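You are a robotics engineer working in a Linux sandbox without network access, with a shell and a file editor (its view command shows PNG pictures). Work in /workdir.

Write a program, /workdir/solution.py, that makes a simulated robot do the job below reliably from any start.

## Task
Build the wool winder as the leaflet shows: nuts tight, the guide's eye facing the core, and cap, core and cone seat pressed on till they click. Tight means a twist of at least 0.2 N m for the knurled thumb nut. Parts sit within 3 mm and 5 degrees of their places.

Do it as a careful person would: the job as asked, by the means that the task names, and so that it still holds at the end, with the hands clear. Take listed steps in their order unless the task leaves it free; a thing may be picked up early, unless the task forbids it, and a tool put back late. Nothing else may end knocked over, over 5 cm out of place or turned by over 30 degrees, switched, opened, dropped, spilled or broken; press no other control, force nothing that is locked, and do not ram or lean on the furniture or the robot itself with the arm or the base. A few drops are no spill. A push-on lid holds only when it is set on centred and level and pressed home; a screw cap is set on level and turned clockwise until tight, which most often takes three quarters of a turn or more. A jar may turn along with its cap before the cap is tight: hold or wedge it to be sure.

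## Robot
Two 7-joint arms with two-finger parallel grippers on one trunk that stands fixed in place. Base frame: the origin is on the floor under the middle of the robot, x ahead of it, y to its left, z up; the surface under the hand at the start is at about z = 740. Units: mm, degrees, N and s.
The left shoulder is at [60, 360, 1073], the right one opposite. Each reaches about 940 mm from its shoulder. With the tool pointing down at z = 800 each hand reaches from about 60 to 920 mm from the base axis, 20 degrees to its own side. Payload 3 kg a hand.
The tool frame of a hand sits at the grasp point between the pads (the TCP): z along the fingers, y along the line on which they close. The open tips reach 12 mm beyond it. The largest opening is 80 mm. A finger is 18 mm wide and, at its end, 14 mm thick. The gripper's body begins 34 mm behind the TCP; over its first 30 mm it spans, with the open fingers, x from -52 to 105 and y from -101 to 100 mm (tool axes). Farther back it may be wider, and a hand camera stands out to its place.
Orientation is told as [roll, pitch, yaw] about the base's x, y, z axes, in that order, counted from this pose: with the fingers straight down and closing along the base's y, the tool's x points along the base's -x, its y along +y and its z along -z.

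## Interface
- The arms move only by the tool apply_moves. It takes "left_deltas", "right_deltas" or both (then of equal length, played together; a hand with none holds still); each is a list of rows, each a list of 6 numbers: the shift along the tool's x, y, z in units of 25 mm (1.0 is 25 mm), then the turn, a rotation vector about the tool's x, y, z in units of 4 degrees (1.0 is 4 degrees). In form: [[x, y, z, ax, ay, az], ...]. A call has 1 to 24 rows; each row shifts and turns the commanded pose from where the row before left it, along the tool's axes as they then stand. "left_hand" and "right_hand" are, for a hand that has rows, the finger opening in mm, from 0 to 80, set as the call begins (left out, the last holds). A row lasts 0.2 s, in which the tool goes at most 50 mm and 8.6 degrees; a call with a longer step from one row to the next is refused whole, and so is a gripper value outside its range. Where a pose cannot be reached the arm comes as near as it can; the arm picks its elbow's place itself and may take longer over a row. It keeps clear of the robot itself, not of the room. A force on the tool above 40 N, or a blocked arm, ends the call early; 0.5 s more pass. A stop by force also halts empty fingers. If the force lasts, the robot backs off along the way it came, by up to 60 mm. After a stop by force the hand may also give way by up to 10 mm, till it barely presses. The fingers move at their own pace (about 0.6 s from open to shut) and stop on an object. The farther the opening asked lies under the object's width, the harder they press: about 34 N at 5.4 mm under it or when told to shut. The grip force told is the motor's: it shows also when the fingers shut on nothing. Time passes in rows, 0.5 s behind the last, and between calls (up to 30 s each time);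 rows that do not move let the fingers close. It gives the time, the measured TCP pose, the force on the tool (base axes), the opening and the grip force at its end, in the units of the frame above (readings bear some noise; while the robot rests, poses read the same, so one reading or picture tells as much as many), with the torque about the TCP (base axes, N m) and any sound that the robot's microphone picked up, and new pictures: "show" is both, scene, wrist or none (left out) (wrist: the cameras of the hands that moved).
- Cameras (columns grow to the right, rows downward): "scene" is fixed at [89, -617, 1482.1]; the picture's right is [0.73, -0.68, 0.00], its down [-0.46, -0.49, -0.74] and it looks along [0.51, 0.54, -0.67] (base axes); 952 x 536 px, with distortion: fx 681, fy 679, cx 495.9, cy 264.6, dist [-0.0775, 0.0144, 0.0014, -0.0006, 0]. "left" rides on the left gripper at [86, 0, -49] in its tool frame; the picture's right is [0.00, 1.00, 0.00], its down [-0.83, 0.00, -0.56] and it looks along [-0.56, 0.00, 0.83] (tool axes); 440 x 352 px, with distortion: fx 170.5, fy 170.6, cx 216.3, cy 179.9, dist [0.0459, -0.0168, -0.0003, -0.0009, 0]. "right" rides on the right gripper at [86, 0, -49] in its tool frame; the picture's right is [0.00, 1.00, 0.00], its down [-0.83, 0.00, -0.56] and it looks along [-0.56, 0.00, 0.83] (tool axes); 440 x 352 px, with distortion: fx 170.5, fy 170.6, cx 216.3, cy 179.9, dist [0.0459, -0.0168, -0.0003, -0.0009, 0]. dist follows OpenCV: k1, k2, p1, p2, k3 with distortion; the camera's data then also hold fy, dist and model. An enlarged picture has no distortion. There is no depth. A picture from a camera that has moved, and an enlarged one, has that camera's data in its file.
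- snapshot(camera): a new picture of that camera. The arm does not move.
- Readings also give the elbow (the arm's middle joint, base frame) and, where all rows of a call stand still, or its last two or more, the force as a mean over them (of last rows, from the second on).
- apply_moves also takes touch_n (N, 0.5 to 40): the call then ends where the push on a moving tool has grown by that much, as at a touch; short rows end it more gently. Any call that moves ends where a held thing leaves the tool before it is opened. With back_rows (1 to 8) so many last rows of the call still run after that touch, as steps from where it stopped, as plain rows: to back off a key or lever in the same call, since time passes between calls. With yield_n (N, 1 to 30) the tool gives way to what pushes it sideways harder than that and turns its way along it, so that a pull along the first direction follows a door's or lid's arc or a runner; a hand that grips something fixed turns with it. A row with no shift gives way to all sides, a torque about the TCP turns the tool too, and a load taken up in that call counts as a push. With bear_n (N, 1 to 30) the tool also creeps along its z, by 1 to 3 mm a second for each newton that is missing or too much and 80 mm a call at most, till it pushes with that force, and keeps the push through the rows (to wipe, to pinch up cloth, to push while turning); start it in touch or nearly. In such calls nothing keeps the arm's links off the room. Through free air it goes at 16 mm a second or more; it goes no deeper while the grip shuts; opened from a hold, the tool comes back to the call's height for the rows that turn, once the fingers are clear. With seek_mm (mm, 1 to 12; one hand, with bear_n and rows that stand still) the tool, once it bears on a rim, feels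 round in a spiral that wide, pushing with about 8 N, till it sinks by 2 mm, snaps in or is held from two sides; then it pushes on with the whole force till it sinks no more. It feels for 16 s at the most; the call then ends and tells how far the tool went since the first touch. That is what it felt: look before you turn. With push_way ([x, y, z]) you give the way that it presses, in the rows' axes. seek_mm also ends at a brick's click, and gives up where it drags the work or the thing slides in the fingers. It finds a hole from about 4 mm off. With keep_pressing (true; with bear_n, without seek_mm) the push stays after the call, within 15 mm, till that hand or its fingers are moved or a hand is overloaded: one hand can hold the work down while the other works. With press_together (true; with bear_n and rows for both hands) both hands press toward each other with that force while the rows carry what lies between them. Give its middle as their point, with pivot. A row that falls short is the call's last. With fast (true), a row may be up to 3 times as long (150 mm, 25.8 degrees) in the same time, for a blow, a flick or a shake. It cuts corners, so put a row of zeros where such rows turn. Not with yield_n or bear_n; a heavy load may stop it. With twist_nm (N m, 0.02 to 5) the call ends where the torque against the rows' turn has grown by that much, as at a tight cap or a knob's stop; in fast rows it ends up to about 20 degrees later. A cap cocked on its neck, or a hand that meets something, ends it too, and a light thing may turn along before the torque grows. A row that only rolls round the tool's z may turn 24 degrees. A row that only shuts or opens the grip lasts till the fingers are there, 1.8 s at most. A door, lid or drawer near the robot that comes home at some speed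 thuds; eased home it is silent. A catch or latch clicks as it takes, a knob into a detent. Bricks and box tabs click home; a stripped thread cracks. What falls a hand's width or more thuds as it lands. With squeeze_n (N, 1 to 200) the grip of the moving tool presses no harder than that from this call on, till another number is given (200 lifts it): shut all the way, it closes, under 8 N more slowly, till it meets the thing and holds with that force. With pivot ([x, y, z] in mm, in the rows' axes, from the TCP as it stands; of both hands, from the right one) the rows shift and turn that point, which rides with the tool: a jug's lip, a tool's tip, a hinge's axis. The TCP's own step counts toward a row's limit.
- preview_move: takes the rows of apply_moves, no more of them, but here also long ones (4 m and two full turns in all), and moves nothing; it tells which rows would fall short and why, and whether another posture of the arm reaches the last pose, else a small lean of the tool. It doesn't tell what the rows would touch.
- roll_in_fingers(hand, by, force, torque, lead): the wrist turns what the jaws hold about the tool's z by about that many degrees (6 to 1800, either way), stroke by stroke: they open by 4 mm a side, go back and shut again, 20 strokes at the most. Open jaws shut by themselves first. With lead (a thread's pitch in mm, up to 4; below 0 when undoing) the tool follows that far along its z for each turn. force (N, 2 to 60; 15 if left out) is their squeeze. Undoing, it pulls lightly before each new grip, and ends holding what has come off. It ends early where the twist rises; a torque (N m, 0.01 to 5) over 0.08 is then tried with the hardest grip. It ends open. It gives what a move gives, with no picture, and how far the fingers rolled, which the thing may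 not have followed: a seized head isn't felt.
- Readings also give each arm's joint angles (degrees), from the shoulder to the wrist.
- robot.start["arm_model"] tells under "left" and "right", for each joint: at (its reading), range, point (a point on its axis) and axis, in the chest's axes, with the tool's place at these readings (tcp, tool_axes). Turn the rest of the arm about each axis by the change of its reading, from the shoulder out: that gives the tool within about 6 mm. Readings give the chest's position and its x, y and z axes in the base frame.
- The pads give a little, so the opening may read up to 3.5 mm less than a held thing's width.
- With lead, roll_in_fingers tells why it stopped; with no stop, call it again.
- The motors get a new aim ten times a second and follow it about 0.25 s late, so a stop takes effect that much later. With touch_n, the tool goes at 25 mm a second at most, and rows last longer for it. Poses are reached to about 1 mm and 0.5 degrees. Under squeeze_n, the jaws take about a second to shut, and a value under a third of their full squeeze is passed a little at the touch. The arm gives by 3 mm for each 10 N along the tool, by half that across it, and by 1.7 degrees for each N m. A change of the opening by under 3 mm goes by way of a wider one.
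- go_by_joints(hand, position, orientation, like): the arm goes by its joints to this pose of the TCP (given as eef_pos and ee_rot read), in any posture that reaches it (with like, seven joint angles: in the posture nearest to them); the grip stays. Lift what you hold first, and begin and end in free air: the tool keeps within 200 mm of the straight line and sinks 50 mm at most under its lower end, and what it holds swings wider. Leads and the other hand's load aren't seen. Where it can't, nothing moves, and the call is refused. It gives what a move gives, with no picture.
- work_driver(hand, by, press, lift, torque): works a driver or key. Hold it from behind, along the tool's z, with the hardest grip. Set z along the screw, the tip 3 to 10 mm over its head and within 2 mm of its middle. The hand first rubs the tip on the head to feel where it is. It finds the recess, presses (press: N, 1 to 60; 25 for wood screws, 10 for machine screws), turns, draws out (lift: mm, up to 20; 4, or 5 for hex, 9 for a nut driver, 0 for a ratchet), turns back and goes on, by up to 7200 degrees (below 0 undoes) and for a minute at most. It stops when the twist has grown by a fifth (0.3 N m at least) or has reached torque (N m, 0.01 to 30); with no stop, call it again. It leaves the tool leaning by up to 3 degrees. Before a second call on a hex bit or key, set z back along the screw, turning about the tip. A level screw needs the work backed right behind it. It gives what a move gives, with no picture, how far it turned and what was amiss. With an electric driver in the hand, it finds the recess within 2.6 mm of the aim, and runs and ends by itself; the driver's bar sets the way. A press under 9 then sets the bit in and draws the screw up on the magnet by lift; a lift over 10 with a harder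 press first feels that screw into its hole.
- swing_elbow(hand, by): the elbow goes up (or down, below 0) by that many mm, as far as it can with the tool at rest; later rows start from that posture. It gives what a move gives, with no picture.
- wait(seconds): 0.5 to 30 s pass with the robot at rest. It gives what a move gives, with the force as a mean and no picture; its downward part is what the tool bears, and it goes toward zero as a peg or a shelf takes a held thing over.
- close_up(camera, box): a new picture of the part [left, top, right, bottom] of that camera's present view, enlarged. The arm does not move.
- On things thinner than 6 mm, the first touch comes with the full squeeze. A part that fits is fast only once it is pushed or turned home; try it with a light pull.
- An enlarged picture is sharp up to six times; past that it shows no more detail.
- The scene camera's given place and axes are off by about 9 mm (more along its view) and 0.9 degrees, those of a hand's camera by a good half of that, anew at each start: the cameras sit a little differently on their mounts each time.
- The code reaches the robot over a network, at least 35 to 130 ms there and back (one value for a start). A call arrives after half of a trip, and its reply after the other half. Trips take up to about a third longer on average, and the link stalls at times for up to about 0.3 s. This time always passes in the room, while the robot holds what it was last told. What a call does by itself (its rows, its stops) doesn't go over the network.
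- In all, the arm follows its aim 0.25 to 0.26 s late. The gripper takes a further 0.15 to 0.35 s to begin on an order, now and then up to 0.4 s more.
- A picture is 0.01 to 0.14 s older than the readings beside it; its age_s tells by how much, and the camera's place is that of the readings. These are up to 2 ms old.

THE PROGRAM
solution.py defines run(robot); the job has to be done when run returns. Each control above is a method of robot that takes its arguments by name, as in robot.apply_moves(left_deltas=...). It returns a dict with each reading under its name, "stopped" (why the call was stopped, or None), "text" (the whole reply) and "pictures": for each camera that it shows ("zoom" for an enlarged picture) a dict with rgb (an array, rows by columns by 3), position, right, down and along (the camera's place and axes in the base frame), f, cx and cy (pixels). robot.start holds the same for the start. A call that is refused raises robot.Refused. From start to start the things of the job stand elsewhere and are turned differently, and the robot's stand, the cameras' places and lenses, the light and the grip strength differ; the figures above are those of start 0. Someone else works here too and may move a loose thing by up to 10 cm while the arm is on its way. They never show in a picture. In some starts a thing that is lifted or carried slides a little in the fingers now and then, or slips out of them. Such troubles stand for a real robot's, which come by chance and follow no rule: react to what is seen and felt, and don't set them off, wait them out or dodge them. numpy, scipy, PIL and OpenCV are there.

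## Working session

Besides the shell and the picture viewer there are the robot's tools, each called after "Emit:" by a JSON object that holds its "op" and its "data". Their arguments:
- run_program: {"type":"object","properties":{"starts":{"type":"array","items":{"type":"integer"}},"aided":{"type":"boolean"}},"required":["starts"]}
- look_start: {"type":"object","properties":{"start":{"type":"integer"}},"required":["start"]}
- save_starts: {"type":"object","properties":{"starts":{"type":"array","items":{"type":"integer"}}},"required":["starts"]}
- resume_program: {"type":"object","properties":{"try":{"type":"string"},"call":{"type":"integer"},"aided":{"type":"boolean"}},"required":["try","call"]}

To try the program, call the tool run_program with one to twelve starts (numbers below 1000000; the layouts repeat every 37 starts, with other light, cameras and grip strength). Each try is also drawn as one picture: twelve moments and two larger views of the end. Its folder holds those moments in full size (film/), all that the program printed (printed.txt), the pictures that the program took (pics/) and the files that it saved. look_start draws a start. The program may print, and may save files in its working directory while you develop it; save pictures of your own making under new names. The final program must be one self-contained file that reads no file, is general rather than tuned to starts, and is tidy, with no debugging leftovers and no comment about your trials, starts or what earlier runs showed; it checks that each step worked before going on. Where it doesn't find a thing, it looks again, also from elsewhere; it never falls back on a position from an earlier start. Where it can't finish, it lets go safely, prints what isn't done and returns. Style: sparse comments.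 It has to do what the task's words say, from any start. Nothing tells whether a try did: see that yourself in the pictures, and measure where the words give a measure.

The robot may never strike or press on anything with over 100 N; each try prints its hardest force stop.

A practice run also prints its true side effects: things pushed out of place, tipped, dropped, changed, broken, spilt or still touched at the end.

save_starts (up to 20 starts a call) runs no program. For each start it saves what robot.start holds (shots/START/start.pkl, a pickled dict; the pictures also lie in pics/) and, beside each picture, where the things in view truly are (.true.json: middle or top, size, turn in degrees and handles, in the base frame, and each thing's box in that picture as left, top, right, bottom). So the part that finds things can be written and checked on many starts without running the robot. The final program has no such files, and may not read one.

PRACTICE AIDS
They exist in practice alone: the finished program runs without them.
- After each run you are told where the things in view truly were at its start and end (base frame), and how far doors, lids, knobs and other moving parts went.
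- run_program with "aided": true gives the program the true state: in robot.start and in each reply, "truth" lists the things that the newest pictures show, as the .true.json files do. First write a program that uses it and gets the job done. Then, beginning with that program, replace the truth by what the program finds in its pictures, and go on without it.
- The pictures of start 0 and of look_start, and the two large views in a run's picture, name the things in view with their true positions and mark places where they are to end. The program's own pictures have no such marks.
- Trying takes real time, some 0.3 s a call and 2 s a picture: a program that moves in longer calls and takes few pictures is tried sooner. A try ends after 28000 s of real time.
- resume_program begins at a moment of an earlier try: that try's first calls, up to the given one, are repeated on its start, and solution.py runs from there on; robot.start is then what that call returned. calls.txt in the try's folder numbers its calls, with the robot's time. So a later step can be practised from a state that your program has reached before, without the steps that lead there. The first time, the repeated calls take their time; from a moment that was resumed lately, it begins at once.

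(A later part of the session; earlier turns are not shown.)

```bash
cd /workdir/dev; ls; wc -l m_*.py; grep -n "def " m_world.py
```

```text
__pycache__
ba.py
bak025
bak026
bak027
build.py
c1.py
c2.py
c3.py
cv51.py
d83.py
dbg.py
depths.py
drops.py
e1.py
e2.py
e3.py
e4.py
e5.py
ed.py
exp0.py
exp1.py
exp2.py
exp3.py
exp4.py
exp5.py
exp6.py
exp7.py
far.py
final.py
final_sol.py
fit_base.py
fit_parts.py
g1.py
g2.py
g3.py
g4.py
geo.py
geo_old.py
guides.pkl
heard.py
heard2.py
heard3.py
hexcases.pkl
hook.py
joint.pkl
joint.py
joint2.pkl
lib0.py
lo.py
lo2.py
loads_022_start10.pkl
loads_022_start13.pkl
loads_022_start15.pkl
loads_022_start16.pkl
loads_022_start17.pkl
loads_022_start18.pkl
loads_022_start19.pkl
loads_022_start38.pkl
loads_022_start6.pkl
loads_022_start7.pkl
m_arm.py
m_geo.py
m_job.py
m_models.py
m_vision.py
m_world.py
mkguide.py
mkstudy.py
mont.py
old22
old23
pics.py
prep.py
rep.py
resume.py
screws.py
show.py
slides.py
sol.py
srch.py
st_old.txt
stops.py
studies.pkl
t.py
t1.py
t2.py
t3.py
t4.py
t5.py
t6.py
t7.py
t8.py
t_survey.py
tcap.py
tcomb.py
tdrop.py
tg2.py
tgear.py
tguide.py
thex.py
thex2.py
tr.sh
tstudy.py
tumble.py
vs.py
wristlog.py
   237 m_arm.py
   241 m_geo.py
   787 m_job.py
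   202 m_models.py
   279 m_vision.py
   673 m_world.py
  2419 total
9:    def __init__(self, kind, pose):
14:    def centre(self):
18:    def corners(self):
21:    def overlaps(self, other):
25:    def accounts_for(self, other):
35:    def __init__(self, cell):
38:    def cells(self, points):
42:    def spots(self, index):
49:    def __init__(self, things):
59:    def broad(self):
63:    def room(self, points, level=TABLE):
68:    def gap(self, points, wide=False):
75:    def __init__(self, views, height, mask_of):
86:    def outline(self):
91:    def match(self, inner, outer, yaws):
105:def table_outline(views):
109:def find_plate(views, kind, outline, top, mask_of, lift=0.0):
119:def best_views(views, kind, pose):
125:def settle(views, kind, pose, radius=8.0, reaches=(3, 1.6, 0.9, 0.6)):
140:def meeting_point(views, pixels):
146:def fill_with_cover(signs, pose):
165:def fit_cover(views, pose):
172:def orientations(kind):
181:def lying(kind, step):
187:def likeness(view, kind, pose):
193:def fit_freely(blobs, kind):
198:    def sunk(pose):
201:    def overlap(pose):
204:    def centred(pose):
210:    def best(turns, count):
216:    def sharpest(turns, count):
223:    def climbed(pose):
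230:    def fitted(pose):
252:    def __init__(self, robot):
257:    def other(self, arm):
260:    def parts(self, kind=None):
263:    def terrain(self, *without):
267:    def tops(self):
273:    def route(self, arm, goal, opening):
299:    def travel(self, arm, goal, opening=None, alone=True):
306:    def park(self, arm):
313:    def vantage(self, arms, centre, distance, seen_from=(), pitches=(0, 20, -18), facing=None, thing=None):
333:    def visit(self, centre, distance, radius, arms=None, **options):
340:    def blockers(self, thing, eye, without=()):
348:    def shade(self, views, thing, without=()):
353:    def openness(self, thing, eye):
359:    def overview(self, attempt):
375:    def calibrate(self, arm, views, base):
384:        def fit(views, shape, reaches, x=None):
385:            def place(x):
403:    def find_base(self, views):
408:    def find_leaflet(self, views):
416:    def find_holders(self, views):
426:    def find_cover(self, views, effort):
445:    def covered(self, view, *without):
463:    def blobs(self, view, kind, known, outside, whole=False):
475:    def level(self, point, margin=0.0):
482:    def lies_plainly(self, thing):
488:    def levels(self, blob, terrain):
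498:    def guesses(blob, kind, tumbled, level):
509:    def sightings(self, views, kinds, tumbled):
535:    def admit(self, sightings, least):
551:    def identify(self, views, tumbled=True, effort=0):
568:    def lacks(self, kind):
571:    def survey(self, attempt):
582:    def search(self, kind, effort=0, near=None):
598:    def comb(self, kind, u):
626:    def examine(self, view, thing):
645:    def patches(self, view, thing):
654:    def study(self, thing):
```

```bash
cd /workdir/dev; cat m_world.py
```

```text
# ---------------------------------------------------------------- the table

NUDGES = 0.7 * (np.indices((7, 7, 7)).reshape(3, -1).T - 3)


class Thing:
    def __init__(self, kind, pose):
        self.kind, self.pose, self.seat, self.taken_from = kind, pose, None, None
        self.scores, self.blob, self.views, self.hinders = {kind: 0.0}, None, [], None

    @property
    def centre(self):
        return self.pose(self.kind.middle)

    @property
    def corners(self):
        return self.pose(self.kind.corners)

    def overlaps(self, other):
        inner = other.pose(0.7 * (other.kind.cloud[::7] - other.kind.middle) + other.kind.middle)
        return self.kind.shape.distance(self.pose.inv(inner)).min() < 0

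    def accounts_for(self, other):
        colour = other.kind.colours[0]
        return (self.overlaps(other) and (colour == 'plain' or not self.seat)
                or colour in self.kind.colours + self.kind.trim
                and other.blob.view.silhouette(self.kind.shape, self.pose)[other.blob.mask].mean() > 0.6)


class Grid:
    CORNER, EXTENT = np.array([100.0, -950.0]), np.array([1200.0, 1900.0])

    def __init__(self, cell):
        self.cell, self.size = cell, (self.EXTENT / cell).astype(int)

    def cells(self, points):
        index = np.clip(((points[..., :2] - self.CORNER) / self.cell + 0.5).astype(int), 0, self.size - 1)
        return index[..., 0], index[..., 1]

    def spots(self, index):
        return self.CORNER + np.asarray(index) * self.cell


class Terrain(Grid):
    """The height of whatever stands on each spot of the table, widened a little and a lot."""

    def __init__(self, things):
        super().__init__(1.5)
        heights = np.full(self.size, TABLE, np.float32)
        for thing in things:
            points = thing.pose(thing.kind.cloud)
            np.maximum.at(heights, self.cells(points), points[:, 2].astype(np.float32))
        self.near = cv2.dilate(heights, disc_of(2))
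        self.wide = cv2.dilate(self.near, disc_of(8))

    def broad(self):
        """The heights without pins and other thin things."""
        return cv2.morphologyEx(cv2.morphologyEx(self.near, cv2.MORPH_CLOSE, disc_of(2)), cv2.MORPH_OPEN, disc_of(6))

    def room(self, points, level=TABLE):
        """How far these points are from whatever stands higher than a level."""
        free = (self.near < level + 1).view(np.uint8)
        return cv2.distanceTransform(free, cv2.DIST_L2, 3)[self.cells(points)] * self.cell

    def gap(self, points, wide=False):
        return (points[..., 2] - (self.wide if wide else self.near)[self.cells(points)]).min(-1)


class Plan(Grid):
    """Pictures laid together on a level plane."""

    def __init__(self, views, height, mask_of):
        super().__init__(3.5)
        points = at_height(self.spots(np.indices(self.size).reshape(2, -1).T), TABLE + height)
        total, count = np.zeros((2, *self.size), np.float32)
        for view in views:
            pixels = view.project(points).reshape(*self.size, 2).astype(np.float32)
            shown = ~view.silhouette(*view.hand)
            total += cv2.remap((mask_of(view) & shown).astype(np.float32), pixels, None, cv2.INTER_LINEAR)
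            count += cv2.remap(shown.astype(np.float32), pixels, None, cv2.INTER_LINEAR)
        self.share = total / np.maximum(count, 0.01)

    def outline(self):
        solid = cv2.morphologyEx((self.share > 0.4).astype(np.uint8), cv2.MORPH_OPEN, disc_of(3))
        contour = max(cv2.findContours(solid, cv2.RETR_EXTERNAL, cv2.CHAIN_APPROX_SIMPLE)[0], key=cv2.contourArea)
        return self.spots(cv2.convexHull(contour)[:, 0, ::-1])

    def match(self, inner, outer, yaws):
        """The pose on the table at which one rectangle is filled best, and a wider one around it least."""
        half, best = int(np.linalg.norm(outer, axis=1).max() / self.cell) + 1, []
        spots = (np.indices((2 * half + 1,) * 2).transpose(1, 2, 0) - half) * self.cell
        for yaw in yaws:
            local = spots @ rot_z(yaw)[:2, :2]
            body, rim = (((local > box[0]) & (local < box[2])).all(-1) for box in (inner, outer))
            rim &= ~body
            score = cv2.filter2D(self.share, -1, body / body.sum() - rim / rim.sum())
            best.append((score.max(), yaw, self.spots(np.unravel_index(score.argmax(), score.shape))))
        score, yaw, spot = max(best, key=by_first)
        return Pose([*spot, TABLE], rot_z(yaw)) if score > 0.45 else None


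def table_outline(views):
    return Plan(views, 0, lambda view: view.mask('table')).outline()


def find_plate(views, kind, outline, top, mask_of, lift=0.0):
    """The two poses, end for end, of a flat oblong thing."""
    middle = np.r_[outline.mean(0), -lift]
    inner = outline - middle[:2]
    pose = Plan(views, top + lift, mask_of).match(inner, inner + 12 * np.sign(inner), range(0, 180, 5))
    if pose is None:
        raise Trouble(f'the {kind.name} is not in sight')
    return [pose @ Pose(R=rot_z(a)) @ Pose(-middle) for a in (0, 180)]


def best_views(views, kind, pose):
    corners, middle = pose(kind.corners[::3]), pose(kind.middle)
    merits = [(view.shows(corners) and view.sees(corners), view.scale(middle), view) for view in views]
    return [view for share, _, view in sorted(merits, key=lambda m: -m[0] ** 3 * m[1]) if share > 0.3][:4]


def settle(views, kind, pose, radius=8.0, reaches=(3, 1.6, 0.9, 0.6)):
    """Fits a thing that rests on a level surface; gives how well it fits, and the pose."""
    views = best_views(views, kind, pose)
    if not views:
        return 0.0, pose
    upright = angle_between(pose.axis, UP) < 3
    if upright and kind.round:
        poses = spins(kind, pose, 2.0)
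    else:
        poses = [pose.turned(UP * a, pose(kind.middle)) for a in np.arange(-4, 5) * 50 / max(kind.radius, 25)]
    lean = 0.01 if upright else 2.0
    pose = refine(views, kind, snap(views[0], kind, poses, radius), (3, 3, 0.15, lean, lean, 3), reaches=reaches)
    return support(views, kind, pose), pose


def meeting_point(views, pixels):
    """The point nearest to the rays through these pixels."""
    across = [np.eye(3) - np.outer(d, d) for d in (unit(view.rays(at)) for view, at in zip(views, pixels))]
    return np.linalg.solve(sum(across), sum(A @ view.pose.p for A, view in zip(across, views)))


def fill_with_cover(signs, pose):
    """Moves the cover's face over the pixels that speak for it (1) and off those that speak against it (-1)."""
    outline = at_height(COVER_OUTLINE, 3) - COVER.middle
    face, wider = patch(*outline[[0, 1, 3, 2]], 8), outline + np.sign(outline) * [5, 5, 0]
    rim = np.vstack([np.linspace(a, b, int(norm(b - a) / 6)) for a, b in zip(wider, np.roll(wider, 1, 0))])
    centre, random = pose(COVER.middle), np.random.default_rng(0)
    mean, spread = np.zeros(6), np.diag([15, 15, 20, 22, 10, 8]) ** 2
    for _ in range(16):
        x = random.multivariate_normal(mean, spread, 400)
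        R = pose.R @ Rotation.from_rotvec(x[:, 3:], degrees=True).as_matrix()
        points, score = np.r_[face, rim] @ R.transpose(0, 2, 1) + centre + x[:, None, :3], 0
        for view, sign in signs.items():
            seen = cv2.remap(sign, np.float32(view.project(points)), None, cv2.INTER_LINEAR)
            score += seen[:, :len(face)].mean(1) - 0.6 * np.maximum(seen[:, len(face):], 0).mean(1)
        best = x[score.argsort()[-50:]]
        mean, spread = best.mean(0), 0.3 * spread + 0.7 * np.cov(best.T)
    return pose.turned(pose.R @ mean[3:], centre).shifted(mean[:3])


def fit_cover(views, pose):
    """The better of the cover's two fits, end for end; only its small hole tells them apart."""
    ends = [refine(views, COVER, end, (4, 4, 4, 5, 5, 5), reaches=WIDE)
            for end in (pose, pose.turned(pose.axis * 180, pose(COVER.middle)))]
    return max(((support(views, COVER, end), end) for end in ends), key=by_first)


def orientations(kind):
    count = 160 if kind.round else 90
    z = 1 - (2 * np.arange(count) + 1) / count
    a = np.arange(count) * np.pi * (3 - np.sqrt(5))
    axes = np.r_[[UP], np.c_[np.sqrt(1 - z * z) * np.cos(a), np.sqrt(1 - z * z) * np.sin(a), z], [-UP]]
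    turns = [0] if kind.round else range(0, kind.period, 24)
    return [swing(UP, axis) @ rot_z(t) for axis in axes if axis[2] > -0.1 or not kind.flips for t in turns]


def lying(kind, step):
    """The ways to lie on a flat surface, turned about the upright in steps where that makes a difference."""
    return [rot_z(a) @ R for R in kind.rests for a in range(0, 360, step)
            if not (a and kind.round and abs(R[2, 2]) > 0.99)]


def likeness(view, kind, pose):
    """How well a picture's edges and brightness agree with a part at this pose."""
    mask = view.silhouette(kind.shape, pose)
    return support([view], kind, pose) * Blob(view, mask, mask).fits_tone(kind) if mask.any() else 0.0


def fit_freely(blobs, kind):
    """Fits a thing that may lie in any way to its patches in pictures from different sides."""
    eyes, views = [blob.view for blob in blobs], list(dict.fromkeys(blob.view for blob in blobs))
    centre = meeting_point(eyes, [blob.centre for blob in blobs])

    def sunk(pose):
        return max(TABLE - 1.5 - pose(kind.corners)[:, 2].min(), 0)

    def overlap(pose):
        return np.mean([blob.overlap(kind, pose) for blob in blobs]) - sunk(pose) / 100

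    def centred(pose):
        shown = [blob.shown(kind, pose) for blob in blobs]
        if all(mask.any() for mask in shown):
            pose = pose.shifted(centre - meeting_point(eyes, [centre_of(mask) for mask in shown]))
        return overlap(pose), pose

    def best(turns, count):
        poses = [Pose(centre - R @ kind.mass, R) for R in turns]
        for keep in (8, 3, 1):
            poses = [pose for _, pose in sorted(map(centred, poses), key=by_first)[-keep * count:]]
        return poses

    def sharpest(turns, count):
        options = []
        for _, pose in (centred(Pose(centre - R @ kind.mass, R)) for R in turns):
            scores = np.mean([Edges(view, kind.shape, pose).support(NUDGES) for view in views], 0)
            options.append((scores.max() + overlap(pose), pose.shifted(NUDGES[scores.argmax()])))
        return [pose for _, pose in sorted(options, key=by_first)[-count:]]

    def climbed(pose):
        top = overlap(pose)
        for step, way in itertools.product((4, 3, 3, 2, 1.5, 1), np.r_[np.eye(6), -np.eye(6)]):
            trial = pose.turned(2 * step * pose.R @ way[3:], pose(kind.mass)).shifted(step * way[:3])
            top, pose = max((top, pose), (overlap(trial), trial), key=by_first)
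        return pose

    def fitted(pose):
        pose = snap(views[0], kind, spins(kind, pose, 3.0) if kind.round else [pose], 4.0, views[0].pose.R.T[:2])
        pose = refine(views, kind, pose, (4, 4, 4, 10, 10, 10), reaches=WIDE)
        fit = support(views, kind, pose) - sunk(pose) / 10
        return fit + 0.7 * overlap(pose), fit, pose

    starts = best(orientations(kind), 6) + best(lying(kind, 12), 4)
    starts += sharpest(lying(kind, 10), 4) if kind in ROUND_PLAIN else []
    starts += best([R for R in kind.rests if kind.round and abs(R[2, 2]) > 0.99], 2)
    found = max(map(fitted, starts), key=by_first)
    if found[1] < 0.6 * kind.clarity:
        found = max(found, *(fitted(climbed(pose)) for pose in starts), key=by_first)
    for _ in range(2 * (kind is GUIDE)):
        pose = found[2]
        twins = [pose.turned(pose.R[:, 0] * a, pose(GUIDE.mass)) @ Pose(R=rot_z(b)) for a in (0, 180) for b in (0, 90)]
        found = max(found, *map(fitted, twins), *(fitted(climbed(twin)) for twin in twins), key=by_first)
    return found[1:]


class World:
    """The two arms and what they have seen."""

    def __init__(self, robot):
        self.robot, self.arms = robot, [Arm(robot, 'left'), Arm(robot, 'right')]
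        self.things, self.base, self.table, self.rack, self.surveyed = [], None, None, None, False
        self.misses, self.phantoms = [], []

    def other(self, arm):
        return self.arms[arm is self.arms[0]]

    def parts(self, kind=None):
        return [thing for thing in self.things if thing.kind in ([kind] if kind else PARTS)]

    def terrain(self, *without):
        held = [arm.load for arm in self.arms]
        return Terrain([thing for thing in self.things if thing not in held and thing not in without])

    def tops(self):
        """What a part may come to lie on."""
        return self.terrain(*self.parts(LEAFLET), *self.parts(WALL))

    # moving

    def route(self, arm, goal, opening):
        """A path over and around the things on the table; a load is kept low."""
        terrain, cloud = self.terrain(), hand_cloud(max(opening, arm.width))
        if arm.load:
            cloud = np.r_[cloud, arm.grip(arm.load.kind.cloud)]
        line, R = stacked(arm.glide(arm.aim, goal))
        span = (line[-1] - line[0]) * [1, 1, 0]
        t, near = np.linspace(0, 1, len(line)), norm(span) < 25 and len(line) < 12
        clouds, options = (cloud if near else thinned(cloud, 11)) @ R.transpose(0, 2, 1), []
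        clouds = np.concatenate([clouds, arm.wrist(line, R) - line[:, None]], 1)
        for bow, skew in [(0, 1)] + list(itertools.product((-0.4, -0.2, 0.2, 0.4), (0.6, 1, 1.7))) * (norm(span) > 70):
            p = line + np.outer(np.sin(np.pi * t ** skew) * bow, np.cross(span, UP))
            z = p[:, 2] - terrain.gap(clouds + p[:, None], not near) + (3 if near else 20)
            if not arm.load or near:
                z = np.maximum(z, np.maximum(p[:, 2], TABLE + 145 * (norm(span) > 70)))
            z = np.r_[line[0, 2], ndimage.maximum_filter1d(z, 1 if near else 7), line[-1, 2]]
            p[:, 2] = np.minimum(np.maximum.accumulate(z), np.maximum.accumulate(z[::-1])[::-1])[1:-1]
            length = np.linalg.norm(np.diff(p, axis=0), axis=1).sum()
            beyond = np.isinf(arm.strain(p, R)).sum() + (p[:, 0] < 260).sum()
            options.append((length * (1 + (p[:, 2].mean() - TABLE) / 60) + 300 * abs(bow) + 2000 * beyond, p))
        p = min(options, key=by_first)[1]
        if p[:, 2].max() > TABLE + 480:
            raise Trouble('there is no clear way')
        path = [Pose(*pose) for pose in zip(p, R)]
        return path[:1] * int(p[0, 2] > line[0, 2] + 4) + path + path[-1:] * int(p[-1, 2] > line[-1, 2] + 4) + [goal]

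    def travel(self, arm, goal, opening=None, alone=True):
        if alone:
            self.park(self.other(arm))
        path = self.route(arm, goal, arm.width if opening is None else opening)
        if not arm.go(path, opening, mm=32 if arm.load else 48):
            raise Blocked(f'the {arm.side} arm did not get through')

    def park(self, arm):
        if norm(arm.pose.p - arm.park.p) > 40:
            self.travel(arm, arm.park, alone=False)
            if arm.wound and not arm.load:
                note('unwind', arm.side, arm.joints)
                arm.unwind()

    def vantage(self, arms, centre, distance, seen_from=(), pitches=(0, 20, -18), facing=None, thing=None):
< truncated lines 314-430 >
...    (known, outside), (_, tone, bluish) = self.covered(view), view.sorted
            white = view.mask('plain') & (tone > 0.8) & ~bluish & ~outside
            signs[view] = np.float32(np.where(white, 1 - 0.6 * known, -1) * ~view.silhouette(*view.hand))
        for lift in (0, 25, 50):
            with contextlib.suppress(Trouble):
                start = find_plate(views, COVER, COVER_OUTLINE, 6, lambda view: signs[view] > 0, lift)[0]
                near = best_views(self.shade(views, Thing(COVER, start)), COVER, start)
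                pose = fill_with_cover({view: signs[view] for view in near}, start) if near else start
                fits.append((*fit_cover(near, pose), near))
        fit, pose, near = max(fits, key=lambda entry: entry[0], default=(0, None, None))
        note('cover', [round(float(f[0]), 2) for f in fits], pose and pose(COVER.middle), pose and pose.axis)
        if fit > 0.55 - 0.04 * effort:
            self.things.append(Thing(COVER, pose))
            self.things[-1].views = near

    def covered(self, view, *without):
        """The pixels that known things account for, and those off the table."""
        known = cv2.dilate(view.silhouette(*view.hand).view(np.uint8), disc_of(view.focal / 55)).view(bool)
        for thing in self.things:
            kind = thing.kind
            if kind.colours and thing not in without and view.shows(thing.corners, -150):
                grow = disc_of(1 + min(view.scale(thing.centre), 8) * (6 if kind is LEAFLET else 1.5))
                parts = [(FITTINGS, ['plain'])] * (kind is BASE) + [(kind.shape, kind.colours + kind.trim)]
                for shape, colours in parts:
                    grown = cv2.dilate(view.silhouette(shape, thing.pose).view(np.uint8), grow)
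                    sheen = view.sorted[2] & view.mask('plain') & (kind is BASE)
                    known |= grown.view(bool) & (view.mask(*colours) | sheen)
        top = np.zeros((240, 380), np.uint8)
        grid = Grid(5.0)
        cv2.fillConvexPoly(top, np.array(grid.cells(self.table)).T[:, ::-1].astype(np.int32), 1)
        spots = view.on_level(np.indices(view.size[::-1]).transpose(1, 2, 0)[..., ::-1], TABLE)
        return known, cv2.erode(top, disc_of(1))[grid.cells(spots)] == 0

    def blobs(self, view, kind, known, outside, whole=False):
        mask, tone = view.mask(*kind.colours, *kind.trim * whole) & ~known & ~outside, view.sorted[1]
        mask &= (tone > 0.7 * kind.tone[0]) & (tone < 1.25 * kind.tone[1])
        scale = view.scale(view.on_level(view.size / 2, TABLE))
        solid = cv2.morphologyEx(mask.view(np.uint8), cv2.MORPH_OPEN, disc_of(max(1, 0.6 * scale)))
        solid = cv2.morphologyEx(solid, cv2.MORPH_CLOSE, disc_of(2.5 * scale))
        telling = ~known & ~outside & ~view.mask(*kind.trim * (not whole))
        for contour in cv2.findContours(solid, cv2.RETR_EXTERNAL, cv2.CHAIN_APPROX_SIMPLE)[0]:
            area = cv2.contourArea(contour) / view.scale(view.on_level(contour[:, 0].mean(0), TABLE + 15)) ** 2
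            if 0.12 * kind.areas[0] < area < 1.8 * kind.areas[1]:
                yield Blob(view, cv2.drawContours(np.zeros_like(solid), [contour], 0, 1, -1).view(bool), telling)

    def level(self, point, margin=0.0):
        for thing, outline, height in ((self.base, BASE_OUTLINE, PLATE), (self.rack, RACK.corners[:4, :2], 7)):
            q = thing.pose.inv(point)[:2]
            if ((q > outline[0] - margin) & (q < outline[2] + margin)).all():
                return TABLE + height
        return TABLE

    def lies_plainly(self, thing):
        """Whether a thing's height and lean go without saying."""
        low = thing.corners[:, 2].min() < TABLE + 2 and self.level(thing.centre, thing.kind.radius + 5) == TABLE
        return bool(thing.seat) or abs(thing.pose.axis[2]) > 0.998 and (low and thing.kind.round
                                                                        or thing.kind in (COVER, GUIDE))

    def levels(self, blob, terrain):
        """The heights on which a patch's part may lie: the plain one, then those of things close behind it."""
        levels = [self.level(blob.view.on_level(blob.centre, TABLE + 20))]
        ray = np.array([blob.view.on_level(blob.centre, TABLE + z) for z in range(20, 130, 3)])
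        tops = terrain.broad[terrain.cells(ray)]
        for top in np.sort(tops[abs(ray[:, 2] - tops - 20) < 20]):
            levels += [top] * int(top > levels[-1] + 8)
        return levels

    @staticmethod
    def guesses(blob, kind, tumbled, level):
        """The ways for a part of this kind to make a patch, with how well they cover it."""
        options = []
        for R in kind.rests if tumbled or kind is CRANK else kind.rests[:1]:
            yaws = [0] if kind.round and abs(R[2, 2]) > 0.99 else range(0, 360, 24)
            poses = [blob.place(kind, Pose(R=rot_z(yaw)) @ kind.resting(R, level)) for yaw in yaws]
            options.append(max(((blob.overlap(kind, pose), pose) for pose in poses), key=by_first))
        options = options[:1] + sorted(options[1:], key=by_first)[-3:]
        top = max(options, key=by_first)[0]
        return [(overlap, pose, blob, kind) for overlap, pose in options if overlap > 0.75 * top]

    def sightings(self, views, kinds, tumbled):
        """Parts of these kinds that the views may show, the likeliest first."""
        terrain, guesses, found = self.tops(), [], []
        for view in views:
            known, outside = self.covered(view)
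            for kind in kinds:
                for blob in self.blobs(view, kind, known, outside):
                    for level in self.levels(blob, terrain)[:3 if tumbled else 1]:
                        guesses += self.guesses(blob, kind, tumbled, level)
        tried = []
        for overlap, pose, blob, kind in sorted(guesses, key=lambda guess: -guess[0] * guess[2].view.shows(
                guess[1](guess[3].corners))):
            thing = Thing(kind, pose)
            if overlap < 0.25 or any(other.kind is kind and norm(other.centre - thing.centre) < 7
                                     and angle_between(other.pose.axis, pose.axis) < 25 for other in tried):
                continue
            tried.append(Thing(kind, pose))
            near = best_views(self.shade(views, thing), kind, pose)
            if near and (kind.trim or overlap > 0.85
                         or support(near[:1], kind, snap(near[0], kind, [pose], 5.0)) > 0.15):
                fit, thing.pose = settle(near, kind, pose, 6.0, (1.6, 0.9))
                thing.scores[kind] = (fit + blob.overlap(kind, thing.pose) / 2) * blob.fits_tone(kind)
                thing.blob = blob
                found.append(thing)
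        return sorted(found, key=lambda thing: -thing.scores[thing.kind] + 0.05 * (thing.pose.axis[2] < 0.9))

    def admit(self, sightings, least):
        """Adds the sightings that nothing else accounts for; look-alikes keep a score for each kind."""
        new = []
        for thing in [thing for thing in sightings if thing not in self.things]:
            kind, score = thing.kind, thing.scores[thing.kind]
            clash = [other for other in self.parts() + self.phantoms
                     if norm(other.centre - thing.centre) < 130 and other.accounts_for(thing)]
            if not clash and score > least and self.lacks(kind):
                new.append(thing)
                self.things.append(thing)
                thing.scores = {**dict.fromkeys(alikes(kind), 0.0), kind: score}
            for other in clash:
                if other in new and kind in other.scores:
                    other.scores[kind] = max(other.scores[kind], score)
        return new

    def identify(self, views, tumbled=True, effort=0):
        """Adds the missing parts that the views show, and takes a closer look at the doubtful ones."""
        seen = table_outline(views)  # the near edge lies outside the first overview
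        self.table = cv2.convexHull(np.float32(np.r_[self.table, seen[seen[:, 0] < 400]]))[:, 0]
        if self.lacks(COVER):
            self.find_cover(views, effort)
        for coloured, least in ((True, 0.3), (False, 0.5)):
            kinds = [kind for kind in PARTS
                     if (kind.colours[0] != 'plain') == coloured and kind is not COVER and self.lacks(kind)]
            sightings = self.sightings(views, kinds, tumbled) if kinds else []
            for _ in range(3):
                for thing in self.admit(sightings, least - 0.03 * effort):
                    clear = not tumbled or self.lies_plainly(thing) and thing.scores[thing.kind] > 0.9
                    if (thing.kind is CRANK or not clear) and not self.study(thing):
                        self.things.remove(thing)
                        self.phantoms.append(thing)

    def lacks(self, kind):
        return sum(len(self.parts(other)) - other.count for other in alikes(kind)) < 0

    def survey(self, attempt):
        views = self.overview(attempt)
        self.find_base(views)
        self.find_leaflet(views)
        views = [view for arm in self.arms for view in self.calibrate(arm, views, self.base.pose)]
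        self.find_leaflet(views)
        self.base.pose = self.arms[0].base
        self.find_holders(views)
        self.identify(views, tumbled=False)
        self.surveyed = True

    def search(self, kind, effort=0, near=None):
        """Looks for a missing part: where it was last, then all over the table."""
        views, self.phantoms = [], []
        note('search', kind.name, effort)
        if near is not None and self.level(near, 25) == TABLE + PLATE:
            self.comb(kind, np.clip(self.base.pose.inv(near)[0], -30, 210))
        for distance in (230, 330) * (near is not None):
            if self.lacks(kind):
                views.append(self.visit(np.r_[near[:2], TABLE], distance, 0.62 * distance, seen_from=views,
                                        pitches=(20, 0, -18)))
                self.identify(views)
        if self.lacks(kind):
            self.identify(self.overview(effort + 1), effort=effort)
        for u in (-30, 80, 190) * (effort % 2):
            self.comb(kind, u)

    def comb(self, kind, u):
        """Looks by edges alone for a part on a stretch of the winder, where its colour may not set it off."""
        if not self.lacks(kind) or kind not in ROUND_PLAIN:
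            return
        centre, terrain, views, options = self.base.pose([u, -25, 35]), self.tops(), [], []
        for _ in range(3):
            views.append(self.visit(centre, 200, 85, seen_from=views, pitches=(15, 0, 30)))
        tile = np.indices((30, 30)).reshape(2, -1).T - 15
        for offset in itertools.product((-45, -15, 15, 45), repeat=2):
            spots = centre + at_height(tile + offset, 0) @ self.base.pose.R.T
            spots[:, 2] = terrain.broad[terrain.cells(spots)]
            middle = np.median(spots, 0)
            for pose in (kind.resting(R, 0) for R in lying(kind, 10)):
                pose = pose.shifted(middle - pose(kind.middle) * [1, 1, 0])
                scores = sum(Edges(view, kind.shape, pose).support(spots - middle) for view in views)
                options.append((scores.max(), pose.shifted(spots[scores.argmax()] - middle)))
        fits = []
        for _, pose in sorted(options, key=by_first)[-25:]:
            thing = Thing(kind, pose)
            if not any(other.overlaps(thing) for other in self.parts() + [self.base]):
                pose = refine(self.shade(views, thing), kind, pose, (1, 1, 1, 2, 2, 5))
                fits.append((np.median([likeness(view, kind, pose) for view in views]), pose))
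        fit, pose = max(fits, key=by_first, default=(0, None))
        note('comb', kind.name, fit, pose and pose(kind.middle), pose and pose.axis, [v.scale(centre) for v in views])
        if fit > 0.47:
            self.things.append(Thing(kind, pose))
            self.things[-1].views = views

    def examine(self, view, thing):
        """Checks in a close picture what a thing is and where it lies."""
        views, fits = self.shade([view] + thing.views, thing), []
        if thing.views and thing.kind is COVER:
            fits.append((*fit_cover(views[:2], thing.pose), COVER))
        elif thing.views:
            pose = refine(views, thing.kind, thing.pose, (1, 1, 1, 2, 2, 2))
            fits.append((support([view], thing.kind, pose), pose, thing.kind))
        else:
            for kind in alikes(thing.kind) if len(thing.scores) > 1 else [thing.kind]:
                pose = thing.pose.raised((thing.kind.height - kind.height) * min(thing.pose.axis[2], 0))
                fits.append((*settle(views, kind, pose, 10.0), kind))
        fit, pose, kind = max(fits, key=lambda entry: entry[0] / entry[2].clarity)
        note('examine', thing.kind.name, [(k.name, round(float(f), 2)) for f, _, k in fits], pose.p - thing.pose.p)
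        if fit < 0.38 * kind.clarity or norm((pose.p - thing.pose.p)[:2]) > 5 and kind.round:
            return False
        thing.kind, thing.pose, thing.scores = kind, pose, {kind: 2.0}
        return True

    def patches(self, view, thing):
        """The patch that a thing makes in a picture, without and with its trim."""
        found, kind = [], thing.kind
        for whole in {False, kind is CRANK}:
            blobs = [(norm(blob.centre - view.project(thing.centre)) / view.scale(thing.centre), blob)
                     for blob in self.blobs(view, kind, *self.covered(view, thing), whole)]
            found += [blob for off, blob in sorted(blobs, key=by_first)[:1] if off < kind.radius + 15]
        return found

    def study(self, thing):
        """Works out from several sides how a thing lies."""
        views, last, fits = [], [], [(0.0, None, None, None)]
        kinds = alikes(thing.kind) if thing.scores[thing.kind] < 2 else [thing.kind]
        while thing.kind is not COVER and len(views) < 4 and max(fits, key=by_first)[0] < 0.52:
            views.append(self.visit(thing.centre, 130 + thing.kind.radius, thing.kind.radius + 30, seen_from=views))
            blobs = self.patches(self.shade(views, thing)[-1], thing)
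            for kind in kinds if blobs and last else ():
                fit, pose = fit_freely(last + blobs, kind)
                fits.append((fit / kind.clarity, pose, kind, [last[0].view, views[-1]]))
            last = blobs or last
        fit, pose, kind, views = max(fits, key=by_first)
        note('study', [(k.name, round(float(f), 2)) for f, _, k, _ in fits[1:]], pose and pose(kind.middle), pose and pose.axis)
        if fit < 0.42 or kind in ROUND_PLAIN and any(other.overlaps(Thing(kind, pose))
                                                     for other in self.parts() if other is not thing):
            return False
        if not kind.period:
            pose = pose @ Pose(R=rot_z(heading(pose.R[2])))
        thing.kind, thing.pose, thing.scores, thing.views = kind, pose, {kind: 2.0}, views
        return True
```

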